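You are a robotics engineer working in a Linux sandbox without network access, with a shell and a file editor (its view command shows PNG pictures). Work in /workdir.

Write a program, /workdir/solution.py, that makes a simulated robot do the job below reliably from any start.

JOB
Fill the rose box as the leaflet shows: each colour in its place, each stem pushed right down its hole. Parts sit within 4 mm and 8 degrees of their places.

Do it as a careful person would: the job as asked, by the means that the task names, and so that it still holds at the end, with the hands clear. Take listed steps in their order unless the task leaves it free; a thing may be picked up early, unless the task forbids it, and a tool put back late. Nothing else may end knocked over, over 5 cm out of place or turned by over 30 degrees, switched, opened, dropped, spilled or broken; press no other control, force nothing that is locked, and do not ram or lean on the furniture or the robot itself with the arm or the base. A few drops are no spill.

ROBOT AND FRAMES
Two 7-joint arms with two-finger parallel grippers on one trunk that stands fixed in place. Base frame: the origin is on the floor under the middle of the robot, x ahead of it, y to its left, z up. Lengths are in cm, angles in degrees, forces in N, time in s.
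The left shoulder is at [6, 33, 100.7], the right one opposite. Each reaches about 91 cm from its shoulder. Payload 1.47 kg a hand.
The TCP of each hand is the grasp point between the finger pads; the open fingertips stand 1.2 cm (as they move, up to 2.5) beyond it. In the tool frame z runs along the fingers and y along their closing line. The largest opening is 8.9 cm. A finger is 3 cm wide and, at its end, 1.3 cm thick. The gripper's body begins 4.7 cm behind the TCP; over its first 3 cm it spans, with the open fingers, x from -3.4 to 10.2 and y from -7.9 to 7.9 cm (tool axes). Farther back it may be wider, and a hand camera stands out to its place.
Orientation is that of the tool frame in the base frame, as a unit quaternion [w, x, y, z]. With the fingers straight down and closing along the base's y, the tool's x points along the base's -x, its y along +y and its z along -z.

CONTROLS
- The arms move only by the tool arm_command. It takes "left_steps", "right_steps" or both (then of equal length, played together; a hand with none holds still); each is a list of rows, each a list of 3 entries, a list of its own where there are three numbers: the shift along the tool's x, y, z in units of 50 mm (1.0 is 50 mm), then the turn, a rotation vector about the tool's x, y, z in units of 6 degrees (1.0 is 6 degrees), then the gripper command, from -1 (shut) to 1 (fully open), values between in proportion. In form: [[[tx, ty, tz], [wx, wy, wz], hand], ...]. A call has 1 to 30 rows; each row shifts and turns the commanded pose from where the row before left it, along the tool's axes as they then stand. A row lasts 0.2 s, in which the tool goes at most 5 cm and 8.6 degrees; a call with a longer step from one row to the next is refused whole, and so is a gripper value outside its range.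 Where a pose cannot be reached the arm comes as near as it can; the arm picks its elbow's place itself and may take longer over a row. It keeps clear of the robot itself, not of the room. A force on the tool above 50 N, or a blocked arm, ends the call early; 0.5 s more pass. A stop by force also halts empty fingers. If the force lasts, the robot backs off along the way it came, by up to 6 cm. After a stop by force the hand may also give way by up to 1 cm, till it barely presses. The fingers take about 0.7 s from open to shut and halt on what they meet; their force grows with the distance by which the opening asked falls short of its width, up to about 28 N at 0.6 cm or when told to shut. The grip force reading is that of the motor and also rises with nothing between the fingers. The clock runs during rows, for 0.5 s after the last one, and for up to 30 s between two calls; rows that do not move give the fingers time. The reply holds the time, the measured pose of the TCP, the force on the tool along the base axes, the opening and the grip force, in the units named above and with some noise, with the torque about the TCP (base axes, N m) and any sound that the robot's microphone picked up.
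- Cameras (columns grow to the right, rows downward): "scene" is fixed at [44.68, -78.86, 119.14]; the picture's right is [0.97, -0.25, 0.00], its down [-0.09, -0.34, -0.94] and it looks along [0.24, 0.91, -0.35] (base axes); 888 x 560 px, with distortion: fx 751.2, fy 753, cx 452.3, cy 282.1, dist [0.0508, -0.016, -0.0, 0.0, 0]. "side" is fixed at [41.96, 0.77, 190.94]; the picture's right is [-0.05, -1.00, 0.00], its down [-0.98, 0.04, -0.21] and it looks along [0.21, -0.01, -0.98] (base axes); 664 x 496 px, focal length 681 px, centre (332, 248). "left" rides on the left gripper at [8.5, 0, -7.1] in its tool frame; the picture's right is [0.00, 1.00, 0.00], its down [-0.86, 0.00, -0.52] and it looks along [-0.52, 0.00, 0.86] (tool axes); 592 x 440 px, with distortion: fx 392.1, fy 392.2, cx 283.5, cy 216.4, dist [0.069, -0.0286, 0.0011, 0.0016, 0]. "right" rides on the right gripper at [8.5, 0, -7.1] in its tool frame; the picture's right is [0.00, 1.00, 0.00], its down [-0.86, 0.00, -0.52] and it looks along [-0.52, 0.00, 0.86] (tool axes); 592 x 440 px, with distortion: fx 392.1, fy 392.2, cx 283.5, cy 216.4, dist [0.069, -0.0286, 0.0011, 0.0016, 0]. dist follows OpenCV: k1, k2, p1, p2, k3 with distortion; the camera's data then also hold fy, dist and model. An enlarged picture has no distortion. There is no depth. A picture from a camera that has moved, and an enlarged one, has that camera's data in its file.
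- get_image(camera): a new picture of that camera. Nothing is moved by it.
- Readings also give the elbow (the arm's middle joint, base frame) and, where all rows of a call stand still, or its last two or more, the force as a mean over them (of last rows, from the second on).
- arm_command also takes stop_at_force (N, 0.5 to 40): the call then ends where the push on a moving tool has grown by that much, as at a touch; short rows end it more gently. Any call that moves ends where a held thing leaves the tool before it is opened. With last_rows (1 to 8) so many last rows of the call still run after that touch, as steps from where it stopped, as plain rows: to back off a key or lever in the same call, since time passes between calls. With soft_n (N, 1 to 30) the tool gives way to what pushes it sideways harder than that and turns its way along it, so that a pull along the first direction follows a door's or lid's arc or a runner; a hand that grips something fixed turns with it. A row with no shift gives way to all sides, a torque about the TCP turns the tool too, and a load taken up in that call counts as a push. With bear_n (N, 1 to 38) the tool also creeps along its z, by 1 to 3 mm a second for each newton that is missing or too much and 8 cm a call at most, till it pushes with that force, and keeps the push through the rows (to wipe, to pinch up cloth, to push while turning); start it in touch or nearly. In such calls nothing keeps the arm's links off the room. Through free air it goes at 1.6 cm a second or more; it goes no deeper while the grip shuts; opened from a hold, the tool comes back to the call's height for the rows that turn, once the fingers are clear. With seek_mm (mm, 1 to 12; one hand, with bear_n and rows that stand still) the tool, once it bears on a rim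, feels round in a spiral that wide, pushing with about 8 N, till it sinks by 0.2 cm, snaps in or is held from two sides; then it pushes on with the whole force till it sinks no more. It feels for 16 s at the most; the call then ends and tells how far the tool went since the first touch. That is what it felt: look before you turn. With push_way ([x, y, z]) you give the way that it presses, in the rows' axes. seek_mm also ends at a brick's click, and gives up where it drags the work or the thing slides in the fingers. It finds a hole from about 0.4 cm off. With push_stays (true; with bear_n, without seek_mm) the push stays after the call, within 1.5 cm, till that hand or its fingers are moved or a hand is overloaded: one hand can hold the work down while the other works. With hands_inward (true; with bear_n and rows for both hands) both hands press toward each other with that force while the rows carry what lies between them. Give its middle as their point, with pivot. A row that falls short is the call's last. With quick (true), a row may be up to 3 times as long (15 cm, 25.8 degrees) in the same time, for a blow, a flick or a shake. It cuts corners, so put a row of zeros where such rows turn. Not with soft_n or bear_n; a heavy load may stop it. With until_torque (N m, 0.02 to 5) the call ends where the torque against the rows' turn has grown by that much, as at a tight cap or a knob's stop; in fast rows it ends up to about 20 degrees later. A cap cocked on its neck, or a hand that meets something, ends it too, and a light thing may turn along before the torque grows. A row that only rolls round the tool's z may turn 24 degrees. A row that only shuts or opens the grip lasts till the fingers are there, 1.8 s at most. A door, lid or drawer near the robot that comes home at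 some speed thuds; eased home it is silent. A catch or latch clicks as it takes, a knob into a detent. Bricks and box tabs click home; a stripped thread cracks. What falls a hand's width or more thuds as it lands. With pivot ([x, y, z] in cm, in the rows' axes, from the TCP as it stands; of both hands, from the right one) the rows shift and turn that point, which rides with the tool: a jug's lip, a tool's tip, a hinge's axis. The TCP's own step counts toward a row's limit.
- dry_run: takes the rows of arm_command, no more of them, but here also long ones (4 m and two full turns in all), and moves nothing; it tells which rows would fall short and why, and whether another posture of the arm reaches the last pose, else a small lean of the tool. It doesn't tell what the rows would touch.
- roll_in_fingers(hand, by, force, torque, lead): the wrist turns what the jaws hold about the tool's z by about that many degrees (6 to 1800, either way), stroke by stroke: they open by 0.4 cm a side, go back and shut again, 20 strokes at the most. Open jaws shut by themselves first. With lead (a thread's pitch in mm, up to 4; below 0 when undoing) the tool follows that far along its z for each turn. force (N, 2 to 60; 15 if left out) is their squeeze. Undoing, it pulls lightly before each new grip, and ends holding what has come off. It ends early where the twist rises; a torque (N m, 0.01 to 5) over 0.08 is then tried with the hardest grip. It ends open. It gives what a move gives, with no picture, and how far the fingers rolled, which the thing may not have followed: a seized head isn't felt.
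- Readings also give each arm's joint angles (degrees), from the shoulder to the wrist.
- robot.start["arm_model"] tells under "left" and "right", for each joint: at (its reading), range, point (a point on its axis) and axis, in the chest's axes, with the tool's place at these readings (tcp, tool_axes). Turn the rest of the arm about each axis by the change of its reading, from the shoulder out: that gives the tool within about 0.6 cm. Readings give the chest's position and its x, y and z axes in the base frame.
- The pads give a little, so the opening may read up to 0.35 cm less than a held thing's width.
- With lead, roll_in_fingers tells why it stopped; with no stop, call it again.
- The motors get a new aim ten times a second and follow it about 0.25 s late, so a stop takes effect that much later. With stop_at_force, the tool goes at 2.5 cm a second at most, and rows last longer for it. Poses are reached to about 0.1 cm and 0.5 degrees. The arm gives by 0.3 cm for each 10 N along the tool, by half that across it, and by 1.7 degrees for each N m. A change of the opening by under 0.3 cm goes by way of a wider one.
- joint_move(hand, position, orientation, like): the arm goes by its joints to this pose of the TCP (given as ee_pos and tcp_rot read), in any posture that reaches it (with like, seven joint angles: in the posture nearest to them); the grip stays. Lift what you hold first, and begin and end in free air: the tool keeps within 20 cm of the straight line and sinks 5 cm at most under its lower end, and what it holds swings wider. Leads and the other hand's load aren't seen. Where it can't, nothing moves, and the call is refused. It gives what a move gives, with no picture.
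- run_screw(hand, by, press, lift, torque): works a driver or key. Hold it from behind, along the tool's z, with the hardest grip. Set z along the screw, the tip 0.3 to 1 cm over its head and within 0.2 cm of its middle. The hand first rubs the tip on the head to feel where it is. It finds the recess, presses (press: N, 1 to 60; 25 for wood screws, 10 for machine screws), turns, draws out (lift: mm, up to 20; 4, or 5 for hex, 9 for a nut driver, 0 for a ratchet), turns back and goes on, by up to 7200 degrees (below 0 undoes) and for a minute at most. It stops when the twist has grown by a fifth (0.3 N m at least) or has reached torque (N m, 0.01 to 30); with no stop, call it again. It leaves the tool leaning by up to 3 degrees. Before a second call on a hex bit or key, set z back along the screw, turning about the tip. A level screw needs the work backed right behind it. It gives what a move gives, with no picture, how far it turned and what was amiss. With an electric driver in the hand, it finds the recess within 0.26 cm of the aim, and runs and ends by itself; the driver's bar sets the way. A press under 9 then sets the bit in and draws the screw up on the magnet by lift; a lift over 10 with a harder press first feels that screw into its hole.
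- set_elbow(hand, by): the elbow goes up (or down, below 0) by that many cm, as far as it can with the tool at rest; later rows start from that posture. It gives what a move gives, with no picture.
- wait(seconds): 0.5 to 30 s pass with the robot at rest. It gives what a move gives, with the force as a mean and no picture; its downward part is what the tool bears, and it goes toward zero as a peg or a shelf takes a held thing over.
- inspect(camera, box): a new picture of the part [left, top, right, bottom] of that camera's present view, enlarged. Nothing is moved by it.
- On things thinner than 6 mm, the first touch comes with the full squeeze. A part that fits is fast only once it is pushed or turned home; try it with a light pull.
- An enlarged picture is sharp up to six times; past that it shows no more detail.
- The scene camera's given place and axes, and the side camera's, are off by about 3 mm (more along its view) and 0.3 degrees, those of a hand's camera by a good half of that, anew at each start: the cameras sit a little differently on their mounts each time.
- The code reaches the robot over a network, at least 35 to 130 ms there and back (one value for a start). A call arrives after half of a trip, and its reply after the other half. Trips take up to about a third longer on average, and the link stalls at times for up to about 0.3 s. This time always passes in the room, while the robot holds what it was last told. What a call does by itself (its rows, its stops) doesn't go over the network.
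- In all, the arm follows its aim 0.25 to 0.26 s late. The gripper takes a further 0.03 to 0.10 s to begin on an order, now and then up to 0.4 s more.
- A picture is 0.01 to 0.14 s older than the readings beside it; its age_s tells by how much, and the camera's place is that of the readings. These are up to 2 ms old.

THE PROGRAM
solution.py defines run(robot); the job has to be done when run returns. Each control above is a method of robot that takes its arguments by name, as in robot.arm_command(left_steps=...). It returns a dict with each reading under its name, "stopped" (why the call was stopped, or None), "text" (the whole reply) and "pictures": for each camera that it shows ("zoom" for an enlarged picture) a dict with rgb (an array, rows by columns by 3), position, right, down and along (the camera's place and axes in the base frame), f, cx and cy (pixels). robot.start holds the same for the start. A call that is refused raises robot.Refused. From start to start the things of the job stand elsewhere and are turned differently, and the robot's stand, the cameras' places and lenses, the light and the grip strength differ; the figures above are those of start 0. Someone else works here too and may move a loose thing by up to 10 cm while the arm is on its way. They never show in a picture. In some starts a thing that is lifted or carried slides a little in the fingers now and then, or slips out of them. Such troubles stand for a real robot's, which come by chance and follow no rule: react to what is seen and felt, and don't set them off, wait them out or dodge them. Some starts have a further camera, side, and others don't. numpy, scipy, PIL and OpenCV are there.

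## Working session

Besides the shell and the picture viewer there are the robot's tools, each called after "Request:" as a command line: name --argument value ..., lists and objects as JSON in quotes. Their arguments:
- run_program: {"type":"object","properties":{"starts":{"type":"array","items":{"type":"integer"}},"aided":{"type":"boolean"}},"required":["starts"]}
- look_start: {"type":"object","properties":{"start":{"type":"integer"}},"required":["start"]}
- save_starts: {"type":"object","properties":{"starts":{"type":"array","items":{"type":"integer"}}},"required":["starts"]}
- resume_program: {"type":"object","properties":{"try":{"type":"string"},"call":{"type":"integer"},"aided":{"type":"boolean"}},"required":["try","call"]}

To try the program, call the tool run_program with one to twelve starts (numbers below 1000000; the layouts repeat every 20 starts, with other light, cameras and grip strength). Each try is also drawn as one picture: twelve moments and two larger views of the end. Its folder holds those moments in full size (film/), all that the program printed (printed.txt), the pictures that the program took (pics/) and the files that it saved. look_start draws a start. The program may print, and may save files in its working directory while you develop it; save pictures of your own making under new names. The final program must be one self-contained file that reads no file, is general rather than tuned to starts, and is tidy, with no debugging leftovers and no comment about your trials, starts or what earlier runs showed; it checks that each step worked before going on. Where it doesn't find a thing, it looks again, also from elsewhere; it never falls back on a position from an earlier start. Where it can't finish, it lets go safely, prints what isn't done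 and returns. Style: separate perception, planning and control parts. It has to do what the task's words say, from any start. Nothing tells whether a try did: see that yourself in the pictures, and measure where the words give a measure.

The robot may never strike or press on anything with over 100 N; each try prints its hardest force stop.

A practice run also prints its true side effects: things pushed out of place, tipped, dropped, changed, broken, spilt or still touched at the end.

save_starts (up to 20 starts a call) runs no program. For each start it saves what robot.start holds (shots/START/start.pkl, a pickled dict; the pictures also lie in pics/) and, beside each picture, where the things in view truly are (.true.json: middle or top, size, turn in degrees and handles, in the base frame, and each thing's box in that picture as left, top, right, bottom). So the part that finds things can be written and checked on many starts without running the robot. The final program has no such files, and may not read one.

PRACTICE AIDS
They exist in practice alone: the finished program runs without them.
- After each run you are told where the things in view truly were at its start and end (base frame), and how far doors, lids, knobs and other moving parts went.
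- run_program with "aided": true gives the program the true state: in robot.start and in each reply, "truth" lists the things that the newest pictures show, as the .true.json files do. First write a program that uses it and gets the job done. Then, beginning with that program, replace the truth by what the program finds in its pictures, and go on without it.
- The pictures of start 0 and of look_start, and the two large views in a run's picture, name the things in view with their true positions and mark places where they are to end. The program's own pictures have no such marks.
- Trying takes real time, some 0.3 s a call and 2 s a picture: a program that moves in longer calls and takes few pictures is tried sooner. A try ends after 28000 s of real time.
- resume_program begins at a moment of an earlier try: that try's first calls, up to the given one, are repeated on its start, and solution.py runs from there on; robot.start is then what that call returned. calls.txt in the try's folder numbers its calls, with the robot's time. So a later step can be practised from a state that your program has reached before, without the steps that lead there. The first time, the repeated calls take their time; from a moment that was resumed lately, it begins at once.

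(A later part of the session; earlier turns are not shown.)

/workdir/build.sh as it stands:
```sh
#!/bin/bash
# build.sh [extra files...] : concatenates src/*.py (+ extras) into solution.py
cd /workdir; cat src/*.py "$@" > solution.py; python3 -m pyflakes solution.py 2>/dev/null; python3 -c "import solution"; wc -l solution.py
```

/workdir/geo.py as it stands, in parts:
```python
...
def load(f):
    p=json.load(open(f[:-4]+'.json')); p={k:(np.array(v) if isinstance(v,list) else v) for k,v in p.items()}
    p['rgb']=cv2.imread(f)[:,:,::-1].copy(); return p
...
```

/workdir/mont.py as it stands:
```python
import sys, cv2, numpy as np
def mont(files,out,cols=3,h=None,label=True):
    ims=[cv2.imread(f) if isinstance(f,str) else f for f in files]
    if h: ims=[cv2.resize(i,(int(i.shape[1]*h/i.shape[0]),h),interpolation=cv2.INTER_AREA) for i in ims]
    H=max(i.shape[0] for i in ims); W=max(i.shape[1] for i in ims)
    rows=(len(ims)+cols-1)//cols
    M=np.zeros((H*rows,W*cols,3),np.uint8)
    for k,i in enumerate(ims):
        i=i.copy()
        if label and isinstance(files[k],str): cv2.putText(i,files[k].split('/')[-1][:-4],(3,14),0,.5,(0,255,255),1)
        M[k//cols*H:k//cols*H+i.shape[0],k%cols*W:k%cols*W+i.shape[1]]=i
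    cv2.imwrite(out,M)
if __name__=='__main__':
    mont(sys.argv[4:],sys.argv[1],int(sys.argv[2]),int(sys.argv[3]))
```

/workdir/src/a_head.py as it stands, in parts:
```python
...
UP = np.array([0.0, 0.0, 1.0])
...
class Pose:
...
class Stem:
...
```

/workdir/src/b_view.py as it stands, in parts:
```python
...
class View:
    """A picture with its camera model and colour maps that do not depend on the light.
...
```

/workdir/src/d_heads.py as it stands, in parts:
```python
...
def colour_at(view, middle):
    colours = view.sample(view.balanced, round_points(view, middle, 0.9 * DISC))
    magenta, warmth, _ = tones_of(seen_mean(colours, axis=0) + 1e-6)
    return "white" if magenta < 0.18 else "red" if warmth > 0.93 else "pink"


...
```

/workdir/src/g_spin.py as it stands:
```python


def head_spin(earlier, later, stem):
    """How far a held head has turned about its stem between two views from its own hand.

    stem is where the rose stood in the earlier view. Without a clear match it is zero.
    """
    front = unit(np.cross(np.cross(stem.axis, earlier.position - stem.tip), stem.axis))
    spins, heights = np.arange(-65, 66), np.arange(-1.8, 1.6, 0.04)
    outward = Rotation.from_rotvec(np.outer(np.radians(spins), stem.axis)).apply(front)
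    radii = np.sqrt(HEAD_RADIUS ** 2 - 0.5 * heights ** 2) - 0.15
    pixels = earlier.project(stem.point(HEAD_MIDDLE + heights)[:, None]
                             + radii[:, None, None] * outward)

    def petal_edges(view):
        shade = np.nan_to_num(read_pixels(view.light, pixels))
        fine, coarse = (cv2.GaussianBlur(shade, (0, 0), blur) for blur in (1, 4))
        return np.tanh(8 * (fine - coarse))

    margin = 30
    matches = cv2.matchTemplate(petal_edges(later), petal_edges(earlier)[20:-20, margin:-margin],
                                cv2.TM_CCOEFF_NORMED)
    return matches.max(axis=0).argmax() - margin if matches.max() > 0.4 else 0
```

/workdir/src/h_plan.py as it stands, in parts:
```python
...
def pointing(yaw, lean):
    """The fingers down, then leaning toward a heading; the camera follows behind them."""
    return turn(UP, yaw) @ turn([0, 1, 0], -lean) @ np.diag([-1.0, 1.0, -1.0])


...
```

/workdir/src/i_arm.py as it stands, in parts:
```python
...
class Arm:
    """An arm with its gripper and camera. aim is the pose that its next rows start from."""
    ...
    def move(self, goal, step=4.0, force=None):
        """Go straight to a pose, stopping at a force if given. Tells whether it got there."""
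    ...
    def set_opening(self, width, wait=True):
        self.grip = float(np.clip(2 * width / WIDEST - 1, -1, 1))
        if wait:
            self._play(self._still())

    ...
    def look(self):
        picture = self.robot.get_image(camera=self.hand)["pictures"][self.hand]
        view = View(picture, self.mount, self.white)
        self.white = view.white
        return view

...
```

View /workdir/runs/010_start1/film.png

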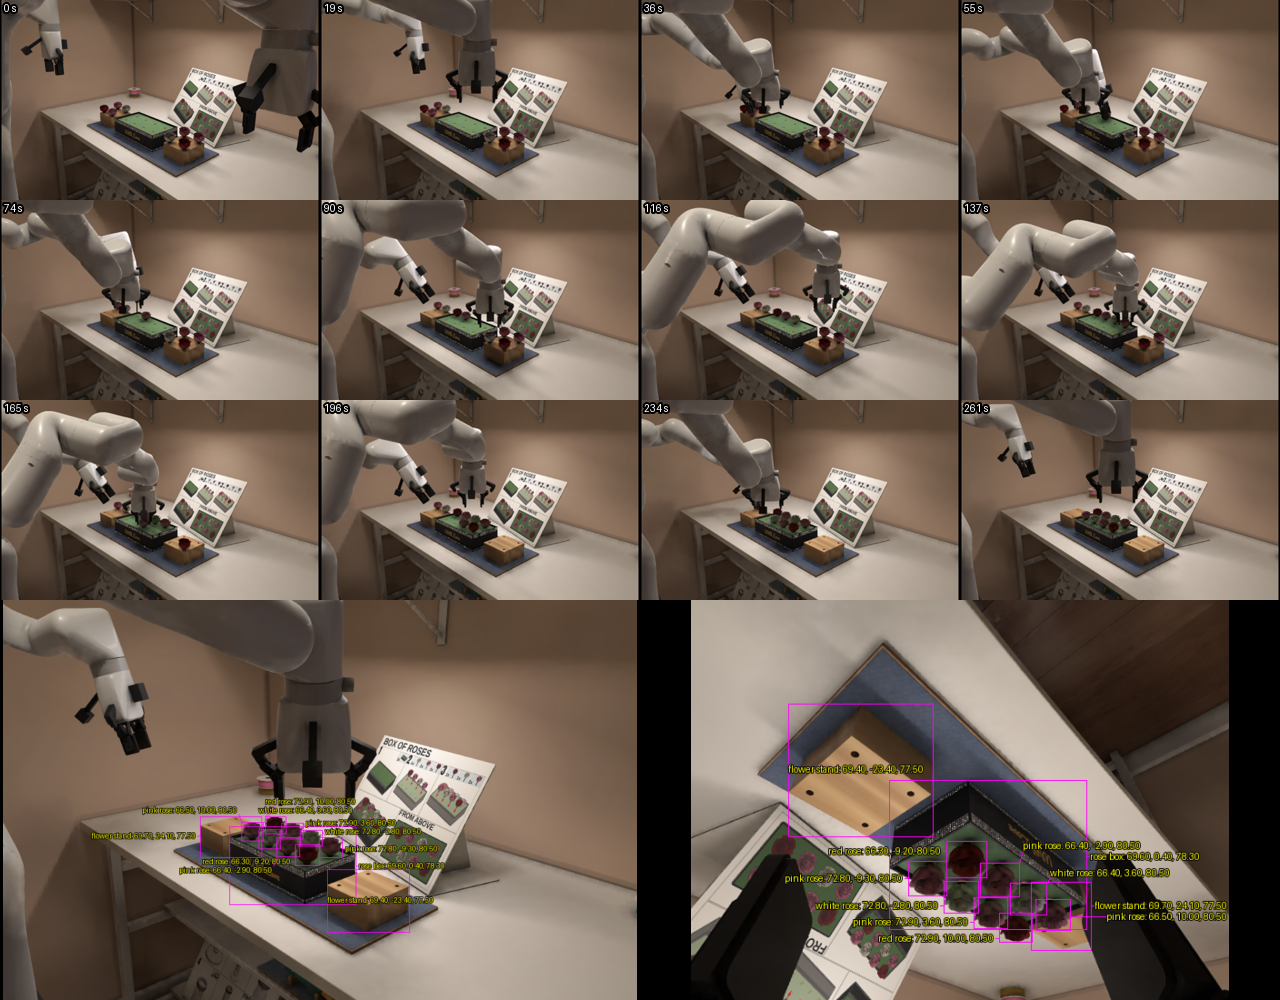

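Request:
run_program --starts '[20,21,22,23,24,25,26,27,28,29,30,31]'

```text
start 20: the program ran to its end; ended at 268 s after 202 calls; force stops 0; side effects: none; picture: runs/011_start20/film.png
truly, at the start (base frame, cm): rose box middle [66.6, -0.2, 78.3], turned -92.0 degrees; red rose middle [61.5, -27.5, 79.7], turned -92.0 degrees; pink rose middle [63.3, 19.9, 79.7], turned -92.0 degrees; white rose middle [71.3, 19.6, 79.7], turned -92.0 degrees; pink rose middle [69.8, -20.3, 79.7], turned -92.0 degrees; pink rose middle [71.6, 27.1, 79.7], turned -92.0 degrees; white rose middle [61.8, -20.0, 79.7], turned -92.0 degrees; pink rose middle [69.5, -27.8, 79.7], turned -92.0 degrees; red rose middle [63.6, 27.4, 79.7], turned -92.0 degrees
truly, at the end (base frame, cm): rose box middle [66.6, -0.2, 78.3], turned -92.0 degrees; red rose middle [63.0, -9.6, 80.5], turned -93.0 degrees; pink rose middle [70.0, 2.9, 80.5], turned -92.0 degrees; white rose middle [63.5, 3.2, 80.5], turned -92.0 degrees; pink rose middle [69.5, -9.9, 80.5], turned -91.0 degrees; pink rose middle [63.8, 9.6, 80.5], turned -93.0 degrees; white rose middle [69.7, -3.5, 80.5], turned -92.0 degrees; pink rose middle [63.3, -3.3, 80.5], turned -92.0 degrees; red rose middle [70.2, 9.3, 80.5], turned -92.0 degrees; flower stand middle [65.6, -23.9, 77.5], turned -93.0 degrees; flower stand middle [67.5, 23.5, 77.5], turned -92.0 degrees; rose box project board middle [66.6, -0.2, 74.4], turned -92.0 degrees

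start 21: the program ran to its end; ended at 270 s after 202 calls; force stops 0; side effects: none; picture: runs/011_start21/film.png
truly, at the start (base frame, cm): rose box middle [69.5, 0.4, 78.3], turned -90.0 degrees; red rose middle [65.4, -27.1, 79.7], turned -90.0 degrees; pink rose middle [65.7, 20.4, 79.7], turned -90.0 degrees; white rose middle [73.7, 20.3, 79.7], turned -90.0 degrees; pink rose middle [73.4, -19.7, 79.7], turned -90.0 degrees; pink rose middle [73.7, 27.8, 79.7], turned -90.0 degrees; white rose middle [65.4, -19.6, 79.7], turned -90.0 degrees; pink rose middle [73.4, -27.2, 79.7], turned -90.0 degrees; red rose middle [65.7, 27.9, 79.7], turned -90.0 degrees; flower stand middle [69.7, 24.1, 77.5], turned -90.0 degrees
truly, at the end (base frame, cm): rose box middle [69.6, 0.4, 78.3], turned -90.0 degrees; red rose middle [66.3, -9.2, 80.5], turned -90.0 degrees; pink rose middle [72.8, 3.6, 80.5], turned -90.0 degrees; white rose middle [66.3, 3.5, 80.5], turned -89.0 degrees; pink rose middle [72.8, -9.3, 80.5], turned -90.0 degrees; pink rose middle [66.5, 10.0, 80.5], turned -90.0 degrees; white rose middle [72.8, -2.9, 80.5], turned -90.0 degrees; pink rose middle [66.3, -2.8, 80.5], turned -90.0 degrees; red rose middle [72.9, 10.0, 80.5], turned -90.0 degrees; flower stand middle [69.8, 24.2, 77.5], turned -90.0 degrees; flower stand middle [69.4, -23.4, 77.5], turned -90.0 degrees

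start 22: the program ran to its end; ended at 250 s after 202 calls; force stops 0; side effects: none; picture: runs/011_start22/film.png
truly, at the start (base frame, cm): rose box middle [66.6, 0.0, 78.3], turned -89.0 degrees; red rose middle [63.1, -27.6, 79.7], turned -89.0 degrees; pink rose middle [62.2, 19.9, 79.7], turned -89.0 degrees; white rose middle [70.2, 20.1, 79.7], turned -89.0 degrees; pink rose middle [71.0, -19.9, 79.7], turned -89.0 degrees; pink rose middle [70.0, 27.6, 79.7], turned -89.0 degrees; white rose middle [63.0, -20.1, 79.7], turned -89.0 degrees; pink rose middle [71.1, -27.4, 79.7], turned -89.0 degrees; red rose middle [62.0, 27.4, 79.7], turned -89.0 degrees
truly, at the end (base frame, cm): rose box middle [66.6, 0.0, 78.3], turned -89.0 degrees; red rose middle [63.6, -9.7, 80.5], turned -89.0 degrees; pink rose middle [69.8, 3.2, 80.5], turned -88.0 degrees; white rose middle [63.4, 3.1, 80.5], turned -90.0 degrees; pink rose middle [70.1, -9.6, 80.5], turned -89.0 degrees; pink rose middle [63.2, 9.5, 80.5], turned -88.0 degrees; white rose middle [69.9, -3.2, 80.5], turned -89.0 degrees; pink rose middle [63.5, -3.3, 80.5], turned -89.0 degrees; red rose middle [69.7, 9.7, 80.5], turned -89.0 degrees; flower stand middle [66.1, 23.7, 77.5], turned -89.0 degrees; flower stand middle [67.0, -23.8, 77.5], turned -89.0 degrees; rose box project board middle [66.6, 0.0, 74.4], turned -89.0 degrees

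start 23: the program ran to its end; ended at 255 s after 202 calls; force stops 0; side effects: none; picture: runs/011_start23/film.png
truly, at the start (base frame, cm): rose box middle [65.7, 0.1, 78.3], turned -90.0 degrees; red rose middle [61.9, -27.4, 79.7], turned -90.0 degrees; pink rose middle [61.6, 20.1, 79.7], turned -90.0 degrees; white rose middle [69.6, 20.2, 79.7], turned -90.0 degrees; pink rose middle [69.8, -19.8, 79.7], turned -90.0 degrees; pink rose middle [69.6, 27.7, 79.7], turned -90.0 degrees; white rose middle [61.8, -19.9, 79.7], turned -90.0 degrees; pink rose middle [69.9, -27.3, 79.7], turned -90.0 degrees; red rose middle [61.6, 27.6, 79.7], turned -90.0 degrees; flower stand middle [65.9, -23.6, 77.5], turned -90.0 degrees; rose box project board middle [65.7, 0.1, 74.4], turned -90.0 degrees
truly, at the end (base frame, cm): rose box middle [65.8, 0.2, 78.3], turned -90.0 degrees; red rose middle [62.6, -9.5, 80.5], turned -90.0 degrees; pink rose middle [69.0, 3.4, 80.5], turned -90.0 degrees; white rose middle [62.5, 3.4, 80.5], turned -90.0 degrees; pink rose middle [69.1, -9.5, 80.5], turned -90.0 degrees; pink rose middle [62.5, 9.7, 80.5], turned -90.0 degrees; white rose middle [69.0, -3.1, 80.5], turned -90.0 degrees; pink rose middle [62.5, -3.1, 80.5], turned -90.0 degrees; red rose middle [68.9, 9.8, 80.5], turned -83.0 degrees; flower stand middle [65.6, 23.9, 77.5], turned -90.0 degrees; flower stand middle [65.8, -23.6, 77.5], turned -90.0 degrees; rose box project board middle [65.7, 0.1, 74.4], turned -90.0 degrees

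start 24: the program ran to its end; ended at 249 s after 194 calls; force stops 0; side effects: none; picture: runs/011_start24/film.png
truly, at the start (base frame, cm): rose box middle [67.4, -1.1, 78.3], turned -90.0 degrees; red rose middle [63.3, -28.6, 79.7], turned -90.0 degrees; pink rose middle [63.5, 18.9, 79.7], turned -90.0 degrees; white rose middle [71.5, 18.9, 79.7], turned -90.0 degrees; pink rose middle [71.3, -21.1, 79.7], turned -90.0 degrees; pink rose middle [71.5, 26.4, 79.7], turned -90.0 degrees; white rose middle [63.3, -21.1, 79.7], turned -90.0 degrees; pink rose middle [71.3, -28.6, 79.7], turned -90.0 degrees; red rose middle [63.5, 26.4, 79.7], turned -90.0 degrees
truly, at the end (base frame, cm): rose box middle [67.4, -1.1, 78.3], turned -90.0 degrees; red rose middle [64.2, -10.6, 80.5], turned -90.0 degrees; pink rose middle [70.7, 2.0, 80.5], turned -89.0 degrees; white rose middle [64.3, 2.1, 80.5], turned -90.0 degrees; pink rose middle [70.7, -10.8, 80.5], turned -90.0 degrees; pink rose middle [64.3, 8.5, 80.5], turned -72.0 degrees; white rose middle [70.7, -4.4, 80.5], turned -90.0 degrees; pink rose middle [64.2, -4.3, 80.5], turned -91.0 degrees; red rose middle [70.7, 8.4, 80.5], turned -90.0 degrees; rose box project board middle [67.4, -1.1, 74.4], turned -90.0 degrees; flower stand middle [67.5, 22.6, 77.5], turned -90.0 degrees; flower stand middle [67.3, -24.9, 77.5], turned -90.0 degrees; rose box leaflet middle [102.0, -0.1, 87.3], turned -90.0 degrees

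    if self.sight_stem(arm, grasp, number) and self.insert(arm, grasp, number):
                                               ~~~~~~~~~~~^^^^^^^^^^^^^^^^^^^^
  File "solution.py", line 1006, in g
    try: r=f(self,*a,**k)
           ~^^^^^^^^^^^^^
  File "solution.py", line 937, in insert
    self.carry(arm, self.tip_pose(arm, grasp, number, -2), 0.5, TOUCH_FORCE)
    ~~~~~~~~~~^^^^^^^^^^^^^^^^^^^^^^^^^^^^^^^^^^^^^^^^^^^^^^^^^^^^^^^^^^^^^^
  File "solution.py", line 881, in carry
    raise Trouble("the rose slipped out of the fingers")
<run_path>.Trouble: the rose slipped out of the fingers

start 25: the program ran to its end; ended at 267 s after 206 calls; force stops 0; side effects: none; picture: runs/011_start25/film.png
truly, at the start (base frame, cm): rose box middle [67.2, 0.2, 78.3], turned -90.0 degrees; red rose middle [63.1, -27.3, 79.7], turned -90.0 degrees; pink rose middle [63.4, 20.2, 79.7], turned -90.0 degrees; white rose middle [71.4, 20.2, 79.7], turned -90.0 degrees; pink rose middle [71.1, -19.8, 79.7], turned -90.0 degrees; pink rose middle [71.4, 27.7, 79.7], turned -90.0 degrees; white rose middle [63.1, -19.8, 79.7], turned -90.0 degrees; pink rose middle [71.1, -27.3, 79.7], turned -90.0 degrees; red rose middle [63.4, 27.7, 79.7], turned -90.0 degrees
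truly, at the end (base frame, cm): rose box middle [67.3, 0.2, 78.3], turned -90.0 degrees; red rose middle [64.0, -9.4, 80.5], turned -97.0 degrees; pink rose middle [70.6, 3.4, 80.5], turned -91.0 degrees; white rose middle [64.2, 3.4, 80.5], turned -87.0 degrees; pink rose middle [70.5, -9.4, 80.5], turned -90.0 degrees; pink rose middle [64.2, 9.8, 80.5], turned -90.0 degrees; white rose middle [70.5, -3.0, 80.5], turned -90.0 degrees; pink rose middle [64.0, -3.0, 80.5], turned -90.0 degrees; red rose middle [70.6, 9.8, 80.5], turned -89.0 degrees; flower stand middle [67.1, -23.6, 77.5], turned -90.0 degrees; flower stand middle [67.4, 24.0, 77.5], turned -91.0 degrees; rose box project board middle [67.2, 0.2, 74.4], turned -90.0 degrees

start 26: the program ran to its end; ended at 257 s after 202 calls; force stops 0; side effects: none; picture: runs/011_start26/film.png
truly, at the start (base frame, cm): rose box middle [64.8, 0.2, 78.3], turned -90.0 degrees; red rose middle [60.8, -27.3, 79.7], turned -90.0 degrees; pink rose middle [60.8, 20.2, 79.7], turned -90.0 degrees; white rose middle [68.8, 20.2, 79.7], turned -90.0 degrees; pink rose middle [68.8, -19.8, 79.7], turned -90.0 degrees; pink rose middle [68.8, 27.7, 79.7], turned -90.0 degrees; white rose middle [60.8, -19.8, 79.7], turned -90.0 degrees; pink rose middle [68.8, -27.3, 79.7], turned -90.0 degrees; red rose middle [60.8, 27.7, 79.7], turned -90.0 degrees
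truly, at the end (base frame, cm): rose box middle [64.8, 0.2, 78.3], turned -90.0 degrees; red rose middle [61.6, -9.4, 80.5], turned -101.0 degrees; pink rose middle [68.1, 3.4, 80.5], turned -91.0 degrees; white rose middle [61.6, 3.4, 80.5], turned -90.0 degrees; pink rose middle [68.0, -9.4, 80.5], turned -90.0 degrees; pink rose middle [61.7, 9.8, 80.5], turned -89.0 degrees; white rose middle [68.1, -3.0, 80.5], turned -90.0 degrees; pink rose middle [61.6, -3.0, 80.5], turned -90.0 degrees; red rose middle [68.1, 9.8, 80.5], turned -91.0 degrees; flower stand middle [64.8, 23.9, 77.5], turned -90.0 degrees; flower stand middle [64.8, -23.6, 77.5], turned -90.0 degrees; rose box project board middle [64.8, 0.2, 74.4], turned -90.0 degrees

start 27: the program ran to its end; ended at 253 s after 206 calls; force stops 0; side effects: none; picture: runs/011_start27/film.png
truly, at the start (base frame, cm): rose box middle [67.9, -0.2, 78.3], turned -86.0 degrees; red rose middle [65.8, -27.9, 79.7], turned -86.0 degrees; pink rose middle [62.6, 19.5, 79.7], turned -86.0 degrees; white rose middle [70.6, 20.0, 79.7], turned -86.0 degrees; pink rose middle [73.3, -19.9, 79.7], turned -86.0 degrees; pink rose middle [70.1, 27.5, 79.7], turned -86.0 degrees; white rose middle [65.3, -20.4, 79.7], turned -86.0 degrees; pink rose middle [73.8, -27.4, 79.7], turned -86.0 degrees; red rose middle [62.1, 27.0, 79.7], turned -86.0 degrees; flower stand middle [66.3, 23.5, 77.5], turned -86.0 degrees; rose box project board middle [67.9, -0.2, 74.4], turned -86.0 degrees
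truly, at the end (base frame, cm): rose box middle [68.0, -0.2, 78.3], turned -86.0 degrees; red rose middle [65.4, -10.0, 80.5], turned -86.0 degrees; pink rose middle [71.0, 3.3, 80.5], turned -87.0 degrees; white rose middle [64.5, 2.8, 80.5], turned -86.0 degrees; pink rose middle [71.9, -9.6, 80.5], turned -85.0 degrees; pink rose middle [64.2, 9.2, 80.5], turned -87.0 degrees; white rose middle [71.4, -3.1, 80.5], turned -86.0 degrees; pink rose middle [65.0, -3.5, 80.5], turned -86.0 degrees; red rose middle [70.5, 9.7, 80.5], turned -86.0 degrees; flower stand middle [66.4, 23.5, 77.5], turned -86.0 degrees; flower stand middle [69.6, -23.9, 77.5], turned -86.0 degrees

start 28: the program ran to its end; ended at 43 s after 32 calls; force stops 0; side effects: none; picture: runs/011_start28/film.png
truly, at the start (base frame, cm): rose box middle [67.1, -0.6, 78.3], turned -92.0 degrees; red rose middle [62.1, -28.0, 79.7], turned -92.0 degrees; pink rose middle [63.7, 19.5, 79.7], turned -92.0 degrees; white rose middle [71.7, 19.2, 79.7], turned -92.0 degrees; pink rose middle [70.4, -20.7, 79.7], turned -92.0 degrees; pink rose middle [72.0, 26.7, 79.7], turned -92.0 degrees; white rose middle [62.4, -20.5, 79.7], turned -92.0 degrees; pink rose middle [70.1, -28.2, 79.7], turned -92.0 degrees; red rose middle [64.0, 27.0, 79.7], turned -92.0 degrees
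truly, at the end (base frame, cm): rose box middle [67.1, -0.6, 78.3], turned -92.0 degrees; red rose middle [62.1, -28.0, 79.7], turned -92.0 degrees; pink rose middle [70.8, 3.2, 82.8], turned -124.0 degrees; white rose middle [71.7, 19.2, 79.7], turned -92.0 degrees; pink rose middle [70.4, -20.7, 79.7], turned -92.0 degrees; pink rose middle [72.0, 26.7, 79.7], turned -92.0 degrees; white rose middle [62.4, -20.5, 79.7], turned -92.0 degrees; pink rose middle [70.1, -28.2, 79.7], turned -92.0 degrees; red rose middle [64.0, 27.0, 79.7], turned -92.0 degrees; rose box project board middle [67.1, -0.6, 74.4], turned -92.0 degrees; flower stand middle [66.3, -24.4, 77.5], turned -92.0 degrees; flower stand middle [67.8, 23.1, 77.5], turned -92.0 degrees; rose box leaflet middle [99.7, 0.0, 87.3], turned -97.0 degrees
 grasp, number)
    ~~~~~~~~~~^^^^^^^^^^^^^^^^^^^^
  File "solution.py", line 945, in place
    self.bring_over(arm, grasp, number)
    ~~~~~~~~~~~~~~~^^^^^^^^^^^^^^^^^^^^
  File "solution.py", line 1006, in g
    try: r=f(self,*a,**k)
           ~^^^^^^^^^^^^^
  File "solution.py", line 895, in bring_over
    self.carry(arm, self.tip_pose(arm, grasp, number, CARRY_HEIGHT))
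    ~~~~~~~~~~^^^^^^^^^^^^^^^^^^^^^^^^^^^^^^^^^^^^^^^^^^^^^^^^^^^^^^
  File "solution.py", line 881, in carry
    raise Trouble("the rose slipped out of the fingers")
<run_path>.Trouble: the rose slipped out of the fingers

start 29: the program ran to its end; ended at 266 s after 206 calls; force stops 0; side effects: none; picture: runs/011_start29/film.png
truly, at the start (base frame, cm): rose box middle [70.5, 0.1, 78.3], turned -94.0 degrees; red rose middle [64.8, -27.1, 79.7], turned -94.0 degrees; pink rose middle [67.8, 20.3, 79.7], turned -94.0 degrees; white rose middle [75.8, 19.8, 79.7], turned -94.0 degrees; pink rose middle [73.2, -20.2, 79.7], turned -94.0 degrees; pink rose middle [76.3, 27.2, 79.7], turned -94.0 degrees; white rose middle [65.2, -19.6, 79.7], turned -94.0 degrees; pink rose middle [72.7, -27.6, 79.7], turned -94.0 degrees; red rose middle [68.3, 27.8, 79.7], turned -94.0 degrees
truly, at the end (base frame, cm): rose box middle [70.5, 0.1, 78.3], turned -94.0 degrees; red rose middle [66.7, -9.3, 80.5], turned -94.0 degrees; pink rose middle [74.0, 3.1, 80.5], turned -94.0 degrees; white rose middle [67.5, 3.4, 80.5], turned -92.0 degrees; pink rose middle [73.1, -9.8, 80.5], turned -93.0 degrees; pink rose middle [67.9, 9.9, 80.5], turned -93.0 degrees; white rose middle [73.5, -3.3, 80.5], turned -93.0 degrees; pink rose middle [67.1, -2.9, 80.5], turned -94.0 degrees; red rose middle [74.4, 9.4, 80.5], turned -93.0 degrees; flower stand middle [69.0, -23.7, 77.5], turned -94.0 degrees; flower stand middle [72.1, 23.7, 77.5], turned -93.0 degrees

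start 30: the program ran to its end; ended at 261 s after 204 calls; force stops 0; side effects: none; picture: runs/011_start30/film.png
truly, at the start (base frame, cm): rose box middle [68.7, -0.4, 78.3], turned -94.0 degrees; red rose middle [62.7, -27.6, 79.7], turned -94.0 degrees; pink rose middle [66.2, 19.8, 79.7], turned -94.0 degrees; white rose middle [74.2, 19.2, 79.7], turned -94.0 degrees; pink rose middle [71.2, -20.7, 79.7], turned -94.0 degrees; pink rose middle [74.7, 26.7, 79.7], turned -94.0 degrees; white rose middle [63.2, -20.1, 79.7], turned -94.0 degrees; pink rose middle [70.6, -28.2, 79.7], turned -94.0 degrees; red rose middle [66.7, 27.3, 79.7], turned -94.0 degrees; flower stand middle [70.4, 23.3, 77.5], turned -94.0 degrees
truly, at the end (base frame, cm): rose box middle [68.7, -0.4, 78.3], turned -94.0 degrees; red rose middle [64.8, -9.7, 80.5], turned -95.0 degrees; pink rose middle [72.2, 2.6, 80.5], turned -94.0 degrees; white rose middle [65.8, 3.0, 80.5], turned -93.0 degrees; pink rose middle [71.2, -10.3, 80.5], turned -93.0 degrees; pink rose middle [66.3, 9.4, 80.5], turned -94.0 degrees; white rose middle [71.7, -3.8, 80.5], turned -94.0 degrees; pink rose middle [65.2, -3.4, 80.5], turned -94.0 degrees; red rose middle [72.7, 8.9, 80.5], turned -94.0 degrees; flower stand middle [66.9, -24.1, 77.5], turned -94.0 degrees; flower stand middle [70.5, 23.3, 77.5], turned -94.0 degrees

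start 31: the program ran to its end; ended at 254 s after 206 calls; force stops 0; side effects: none; picture: runs/011_start31/film.png
truly, at the start (base frame, cm): rose box middle [69.6, 0.2, 78.3], turned -86.0 degrees; red rose middle [67.7, -27.6, 79.7], turned -86.0 degrees; pink rose middle [64.1, 19.8, 79.7], turned -86.0 degrees; white rose middle [72.1, 20.4, 79.7], turned -86.0 degrees; pink rose middle [75.1, -19.5, 79.7], turned -86.0 degrees; pink rose middle [71.5, 27.9, 79.7], turned -86.0 degrees; white rose middle [67.1, -20.1, 79.7], turned -86.0 degrees; pink rose middle [75.6, -27.0, 79.7], turned -86.0 degrees; red rose middle [63.5, 27.3, 79.7], turned -86.0 degrees; flower stand middle [71.4, -23.5, 77.5], turned -86.0 degrees; rose box project board middle [69.6, 0.2, 74.4], turned -86.0 degrees
truly, at the end (base frame, cm): rose box middle [69.6, 0.1, 78.3], turned -86.0 degrees; red rose middle [67.2, -9.6, 80.5], turned -86.0 degrees; pink rose middle [72.6, 3.6, 80.5], turned -86.0 degrees; white rose middle [66.2, 3.1, 80.5], turned -84.0 degrees; pink rose middle [73.6, -9.2, 80.5], turned -85.0 degrees; pink rose middle [65.7, 9.4, 80.5], turned -86.0 degrees; white rose middle [73.1, -2.8, 80.5], turned -86.0 degrees; pink rose middle [66.7, -3.3, 80.5], turned -86.0 degrees; red rose middle [72.1, 10.0, 80.5], turned -87.0 degrees; flower stand middle [67.8, 23.9, 77.5], turned -86.0 degrees; flower stand middle [71.4, -23.5, 77.5], turned -85.0 degrees
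```

```bash
cd /workdir && for s in 24 28; do grep -B9 -m1 '<!' runs/011_start$s/log.txt | cut -c1-260; echo; done; for s in 23 25 26; do echo $s; grep -E "head_spin|measure_stem" runs/011_start$s/log.txt | sed 's/.*-> //; s/Stem\[[^]]*\]//; s/z1.00//' | tr '\n' ' '; echo; done; awk '/> fill \[7\]/,/> fill \[5\]/' runs/011_start26/log.txt | grep -E "arm_c|spin|stem" | cut -c1-120; cd runs/011_start28; ls film; cd ../..; python3 mont.py pics/m.png 2 450 runs/011_start28/film/1[01]*
```

```text
188 l arm_c 243.1 [64.44, 8.65, 92.39] F [-0.3, -0.6, -1.0] op 4.5 20.5 j7 157.4 
   ~ fit_box [View#189] -> Box[67.57 -0.97 81.17]/-0.2
   ~ measure_stem [View#189] -> Stem[64.37  8.73 83.24][0.6 1. ]z1.00
   ~ head_spin [View#184] -> 0
< sight_stem True
> insert [left  4]
192 l arm_c 245.2 [64.34, 8.43, 91.61] F [-0.1, -0.6, 0.0] op 4.5 20.9 j7 158.5 
193 l arm_c 246.3 [64.36, 8.41, 90.96] F [-0.1, -0.4, -0.2] op 4.5 20.5 j7 158.6 
194 l arm_c 248.5 [64.38, 8.41, 88.27] F [0.1, 0.1, 1.1] op 0.01 15.3 j7 158.9 stopped in row 7 (left hand): the held thing left the tool; the commanded pose is now the measured one
<! insert Trouble('the rose slipped out of the fingers')

24 r arm_c 30.7 [53.62, -7.75, 94.2] F [-0.3, 0.1, -0.4] op 8.88 0.1 j7 124.6 
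   ~ find_heads [View#25] -> [pink[63.63 19.56 82.55]:1.00]
26 l arm_c 32.0 [63.32, 19.65, 88.81] F [-0.2, -0.4, -0.3] op 6.0 0.2 j7 141.6 
27 l arm_c 34.6 [63.8, 19.44, 84.72] F [-0.1, -0.4, -0.2] op 6.0 0.0 j7 142.2 
28 l arm_c 35.6 [63.66, 19.44, 84.18] F [0.4, -0.1, -0.8] op 6.0 0.0 j7 142.2 
29 l arm_c 37.3 [63.67, 19.44, 84.22] F [0.1, 0.8, -0.1] op 4.45 27.9 j7 142.2 
31 l arm_c 39.9 [63.64, 19.55, 95.97] F [-0.2, 1.0, -1.2] op 4.45 27.4 j7 141.6 
> bring_over [left  1]
32 l arm_c 42.7 [70.36, 2.99, 96.28] F [0.3, 0.1, 0.1] op 0.01 23.0 j7 160.1 stopped in row 8 (left hand): the held thing left the tool; the commanded pose is now the measured one
<! bring_over Trouble('the rose slipped out of the fingers')

23
[-0.3 -0.4] 0 [-0.3 -0.6] 0 [0.3 0.6] 0 [-1.   0.3] 0 [ 0.3 -0. ] 0 [-0.6  0.1] 0 [ 0.1 -0.7] 0 [-0.6 -0.3] 0 
25
[-1.1 -1. ] 0 [-1.3 -0.7] 5 [-0.2 -0.1] 0 [-0.   0.3] 0 [0.3 0.5] 0 [ 0.2 -0.4] 0 [-2.8 -2.1] 6 [-0.  -0.3] 6 [-0.1 -0.9] 0 
26
[-1.1 -0.5] 1 [-0.8 -1.1] 0 [ 1.4 -1. ] 0 [ 0.1 -0.2] 0 [ 1.4 -0.2] 0 [ 2.3 -1.4] 0 [ 0.1 -0.6] 0 [-1.6 -2.1] 6 
133 r arm_c 168.9 [60.81, -27.59, 93.5] F [-0.7, 0.0, -0.3] op 6.02 0.0 j7 128.5 
134 l arm_c 169.9 [51.59, 7.16, 94.6] F [0.7, -0.2, 0.6] op 8.88 0.1 j7 125.6 
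136 r arm_c 171.3 [60.74, -27.36, 89.08] F [-0.8, 0.0, -0.2] op 6.02 0.0 j7 127.5 
137 r arm_c 173.9 [60.84, -27.49, 84.87] F [-0.3, 0.2, 0.2] op 6.02 0.0 j7 127.3 
138 r arm_c 174.9 [60.94, -27.39, 84.44] F [0.2, -0.3, 0.9] op 6.02 0.1 j7 127.3 
139 r arm_c 176.4 [60.94, -27.39, 84.44] F [0.6, 0.7, -0.3] op 4.43 27.7 j7 127.3 
141 r arm_c 179.0 [61.03, -27.38, 96.33] F [-0.2, 0.9, 0.4] op 4.43 27.8 j7 130.0 
142 r arm_c 181.0 [61.86, -9.32, 96.25] F [-0.1, -0.1, 1.1] op 4.43 28.4 j7 153.9 
> sight_stem [right  7]
144 r arm_c 183.7 [61.66, -9.37, 92.2] F [-0.8, -0.4, -1.3] op 4.43 27.7 j7 154.6 
   ~ measure_stem [View#145] -> Stem[61.43 -9.19 83.26][ 2.3 -1.4]z1.00
   ~ head_spin [View#140] -> 0
< sight_stem True
148 r arm_c 185.8 [61.62, -9.38, 91.22] F [0.3, 0.2, 0.4] op 4.4 26.6 j7 156.4 
149 r arm_c 186.8 [61.65, -9.4, 90.68] F [0.1, -0.2, -1.0] op 4.4 26.7 j7 156.5 
150 r arm_c 188.8 [61.63, -9.43, 88.03] F [0.5, -0.3, 0.1] op 4.4 27.1 j7 156.8 
151 r arm_c 191.3 [61.62, -9.32, 85.14] F [1.1, -0.1, 2.7] op 4.4 26.7 j7 157.1 FORCE
152 r arm_c 192.3 [61.54, -9.39, 85.06] F [0.7, 0.0, 0.1] op 5.64 0.0 j7 157.3 
153 r arm_c 194.1 [61.59, -9.39, 94.29] F [0.3, 0.5, 0.1] op 5.64 0.0 j7 155.8 
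00_0s.png
01_6s.png
02_6s.png
03_13s.png
04_18s.png
05_24s.png
06_24s.png
07_31s.png
08_37s.png
09_43s.png
10_43s.png
11_43s.png
```

View /workdir/pics/m.png

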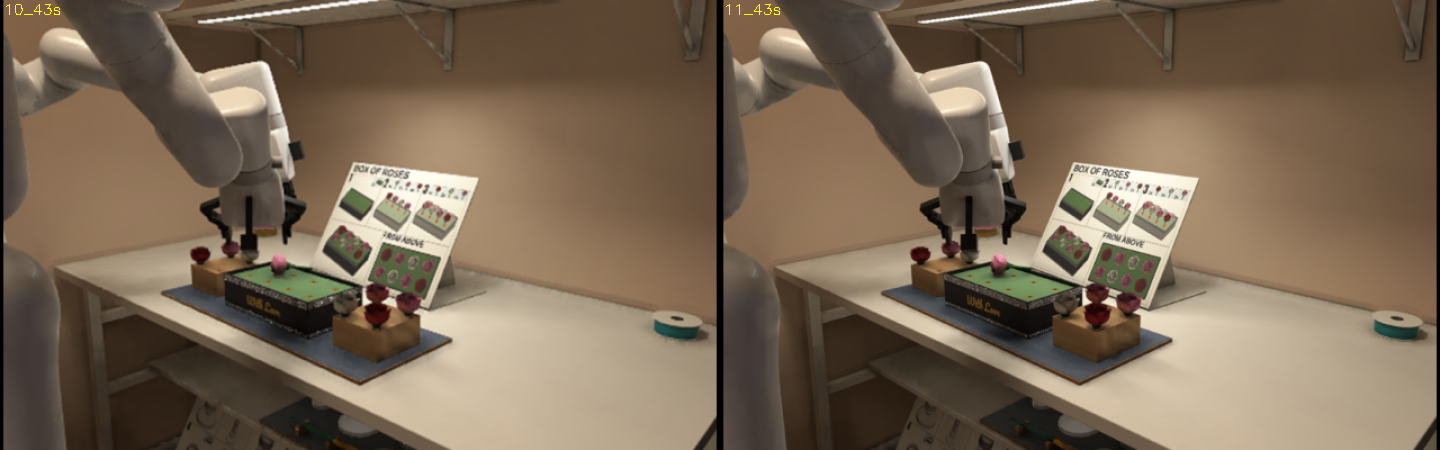

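```bash
cd /workdir && cat > dd.py <<'EOF'
# loader for harness runs
import pickle,glob,re,os,sys,time
from geo import load; from mont import mont
exec(''.join(open(f).read() for f in sorted(glob.glob('/workdir/src/*.py'))))
np.set_printoptions(precision=2,suppress=True,linewidth=170)
def entries(d):
    L=pickle.load(open(d+'/log.pkl','rb')); fs=[f for f in sorted(glob.glob(d+'/pics/*.png'),key=lambda f:int(os.path.basename(f).split('_')[0])) if not os.path.basename(f).startswith('000_')]
    fs=fs[len(fs)-len(L):]
    for e,f in zip(L,fs): e['file']=f
    return {e['n']:e for e in L}
def view(e): return View(load(e['file']),e['mount'],e['white'])
EOF
ls runs/011_start23/pics | head -8 | tr '\n' ' '; cat > t10.py <<'EOF'
from dd import *
src=open('src/g_spin.py').read().replace("return matches.max(axis=0).argmax() - margin if matches.max() > 0.4 else 0","return matches.max(axis=0).argmax() - margin, round(float(matches.max()),2), petal_edges(earlier), petal_edges(later)")
exec(src); ims=[]
for s in (23,25,26):
    d=f'runs/011_start{s}'; E=entries(d); t=open(d+'/log.txt').read()
    for a,b in re.findall(r'measure_stem \[View#(\d+)\].*\n.*head_spin \[View#(\d+)\]',t):
        e=E[int(b)]; r=head_spin(view(e),view(E[int(a)]),Stem(e['pose'][0]-9.2*UP,UP)); col=colour_at(view(e),e['pose'][0]-1.7*UP); print(s,col,r[:2],end='; ')
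        if col=='red': ims+=[np.repeat((128+127*x).astype(np.uint8)[...,None],3,2) for x in r[2:]]+[(view(x).rgb[230:400,190:400,::-1]/255.)**.45*255 for x in (e,E[int(a)])]
    print()
mont([i.astype(np.uint8) for i in ims],'pics/m.png',8,150)
EOF
python3 t10.py
```

```text
000_left.json 000_left.png 000_right.json 000_right.png 000_scene.json 000_scene.png 000_side.json 000_side.png 23 pink (np.int64(0), 0.79); 23 red (np.int64(0), 0.83); 23 white (np.int64(0), 0.69); 23 pink (np.int64(0), 0.78); 23 pink (np.int64(0), 0.85); 23 red (np.int64(0), 0.85); 23 white (np.int64(0), 0.8); 23 pink (np.int64(0), 0.88); 
25 pink (np.int64(0), 0.85); 25 red (np.int64(5), 0.82); 25 white (np.int64(0), 0.88); 25 pink (np.int64(0), 0.86); 25 pink (np.int64(0), 0.89); 25 red (np.int64(0), 0.88); 25 white (np.int64(6), 0.65); 25 white (np.int64(6), 0.63); 25 pink (np.int64(0), 0.83); 
26 pink (np.int64(1), 0.72); 26 red (np.int64(0), 0.88); 26 white (np.int64(0), 0.5); 26 pink (np.int64(0), 0.46); 26 pink (np.int64(0), 0.71); 26 red (np.int64(0), 0.8); 26 white (np.int64(0), 0.75); 26 pink (np.int64(6), 0.7); 
```

View /workdir/pics/m.png

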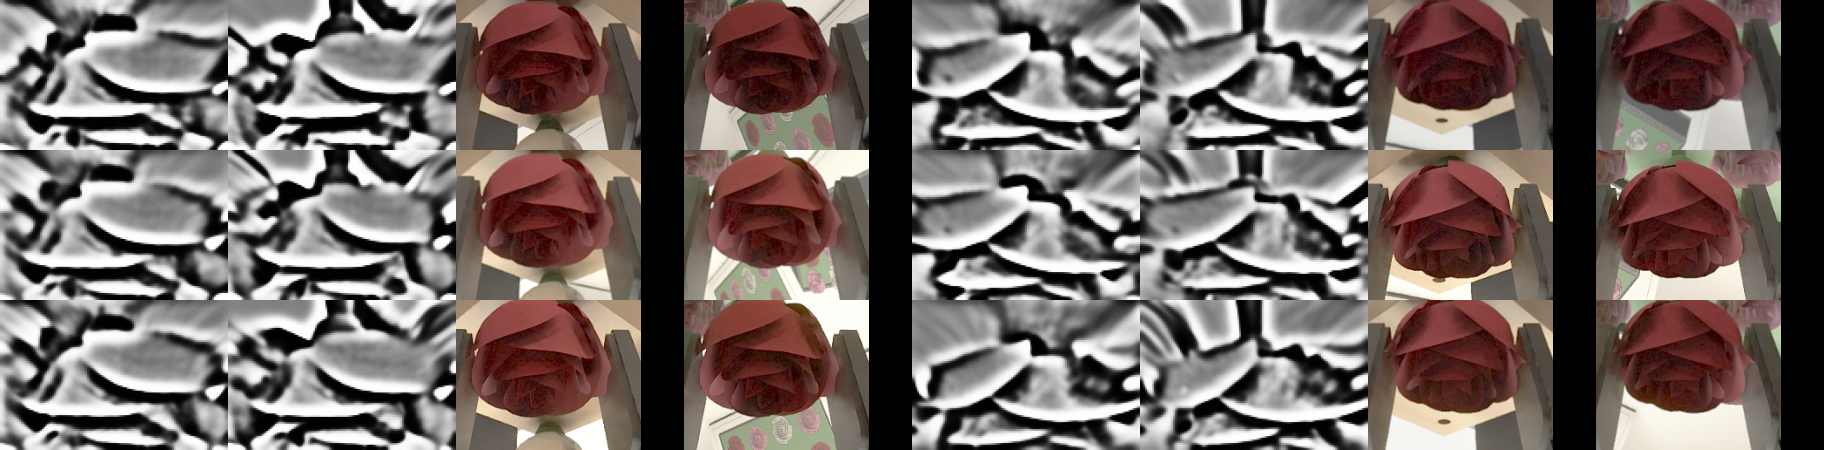

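```bash
cd /workdir && cat > x1.py <<'EOF'


def run(robot):
    L,R=Arm(robot,'left'),Arm(robot,'right')
    def tr(tag):
        t=robot.get_image(camera='left').get('truth',[])
        print(tag,[(t['centre'],t['yaw'],t['tilt'],t['foot_top_z']) for t in t if t['name'].endswith('rose') and abs(t['centre'][1])<15])
    tr('now'); robot.wait(seconds=1); tr('1s'); robot.wait(seconds=3); tr('4s')
    L.set_opening(8.9); L.move(Pose(np.array([68,8,100.]),pointing(-47,0))); tr('a'); R.look()
    L.move(Pose(np.array([68,4,98.]),pointing(-100,0))); tr('b')
    print(robot.start['text'][:700])
EOF
./build.sh x1.py
```

```text
986 solution.py
```

Request:
resume_program --try "011_start28" --call 32 --aided true

```text
start 28: the program ran to its end; ended at 53 s after 11 calls; force stops 0; side effects: none; picture: runs/012_start28/film.png
truly, at the start (base frame, cm): rose box middle [67.1, -0.6, 78.3], turned -92.0 degrees; red rose middle [62.1, -28.0, 79.7], turned -92.0 degrees; pink rose middle [63.7, 19.5, 79.7], turned -92.0 degrees; white rose middle [71.7, 19.2, 79.7], turned -92.0 degrees; pink rose middle [70.4, -20.7, 79.7], turned -92.0 degrees; pink rose middle [72.0, 26.7, 79.7], turned -92.0 degrees; white rose middle [62.4, -20.5, 79.7], turned -92.0 degrees; pink rose middle [70.1, -28.2, 79.7], turned -92.0 degrees; red rose middle [64.0, 27.0, 79.7], turned -92.0 degrees
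truly, at the end (base frame, cm): rose box middle [67.1, -0.6, 78.3], turned -92.0 degrees; red rose middle [62.1, -28.0, 79.7], turned -92.0 degrees; pink rose middle [70.2, 4.7, 82.8], turned -120.0 degrees; white rose middle [71.7, 19.2, 79.7], turned -92.0 degrees; pink rose middle [70.4, -20.7, 79.7], turned -92.0 degrees; pink rose middle [72.0, 26.7, 79.7], turned -92.0 degrees; white rose middle [62.4, -20.5, 79.7], turned -92.0 degrees; pink rose middle [70.1, -28.2, 79.7], turned -92.0 degrees; red rose middle [64.0, 27.0, 79.7], turned -92.0 degrees; rose box project board middle [67.1, -0.6, 74.4], turned -92.0 degrees; flower stand middle [66.3, -24.4, 77.5], turned -92.0 degrees; flower stand middle [67.8, 23.1, 77.5], turned -92.0 degrees; rose box leaflet middle [99.7, 0.0, 87.3], turned -97.0 degrees
now [([70.2, 4.7, 82.8], -120.0, 83, [79.1, 86.5])]
1s [([70.2, 4.7, 82.8], -120.0, 83, [79.1, 86.5])]
4s [([70.2, 4.7, 82.8], -120.0, 83, [79.1, 86.5])]
a [([70.2, 4.7, 82.8], -120.0, 83, [79.1, 86.5])]
b [([70.2, 4.7, 82.8], -120.0, 83, [79.1, 86.5])]
clock: 42.4
left_ee_pos: [70.41, 3.0, 96.28]
left_tcp_rot: [0.121, 0.41, 0.902, -0.054]
left_ft_force: [1.1, 0.5, 0.6]
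left_moment: [-0.05, 0.01, -0.01]
left_opening: 0.0
left_finger_force: 23.0
left_joint angles: [7.5, 41.9, 25.6, 65.6, -12.3, 61.5, 160.7]
left_elbow: [28.4, 27.77, 119.37]
right_ee_pos: [53.68, -7.79, 94.26]
right_tcp_rot: [0.275, -0.381, 0.874, 0.121]
right_ft_force: [0.0, 0.4, 0.5]
right_moment: [-0.05, -0.01, -0.01]
right_opening: 8.88
right_finger_force: 0.1
right_joint angles: [-1.2, -0.5, 29.1, 134.0, 41.4, 17.0, 124.2]
right_elbow: [10.24, -30.4, 130.08]
left joints allow a turn about the tool's z of: [350.0, -20.0]
chest position: [-0.0, -0.01, 100.71]
chest axes: [
```

```bash
cd /workdir && ls runs/012_start28/pics/*.png | tail -4; python3 mont.py pics/m.png 3 400 $(ls runs/012_start28/pics/*.png | tail -3); python3 -c "
import pickle; s=pickle.load(open('shots/0/start.pkl','rb')); import json; print(json.dumps(s['arm_model']['left'])[:1500]); print([k for k in s])"
```

```text
runs/012_start28/pics/046_left.png
runs/012_start28/pics/049_left.png
runs/012_start28/pics/050_right.png
runs/012_start28/pics/053_left.png
{"at": [-34.79, -15.0, -8.25, 124.29, -2.25, 70.58, 137.99], "range": [[-175.0, 175.0], [-116.0, 118.0], [-175.0, 175.0], [-3.0, 181.0], [-175.0, 175.0], [-95.0, 178.0], [-175.0, 175.0]], "point": [[6.0, 33.0, 0.0], [6.0, 33.0, 0.0], [-0.23, 28.67, 28.3], [3.46, 32.16, 29.65], [29.17, 55.72, 25.56], [29.17, 55.72, 25.56], [34.82, 60.81, 15.86]], "axis": [[0.0, 0.0, -1.0], [-0.5706, 0.8213, 0.0], [0.2125, 0.1477, -0.9659], [-0.6784, 0.7337, -0.0371], [-0.7008, -0.6312, 0.3325], [-0.6693, 0.743, -0.0001], [0.0, 0.0001, 1.0]], "slides": [false, false, false, false, false, false, false], "tcp": [34.82, 60.81, 0.88], "tool_axes": [[-1.0, -0.0001, 0.0], [-0.0001, 1.0, -0.0001], [0.0, -0.0001, -1.0]]}
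['stopped', 'text', 'clock', 'left_ee_pos', 'left_tcp_rot', 'left_ft_force', 'left_moment', 'left_opening', 'left_finger_force', 'left_joint angles', 'left_elbow', 'right_ee_pos', 'right_tcp_rot', 'right_ft_force', 'right_moment', 'right_opening', 'right_finger_force', 'right_joint angles', 'right_elbow', 'chest position', 'chest axes', 'pictures', 'arm_model']
```

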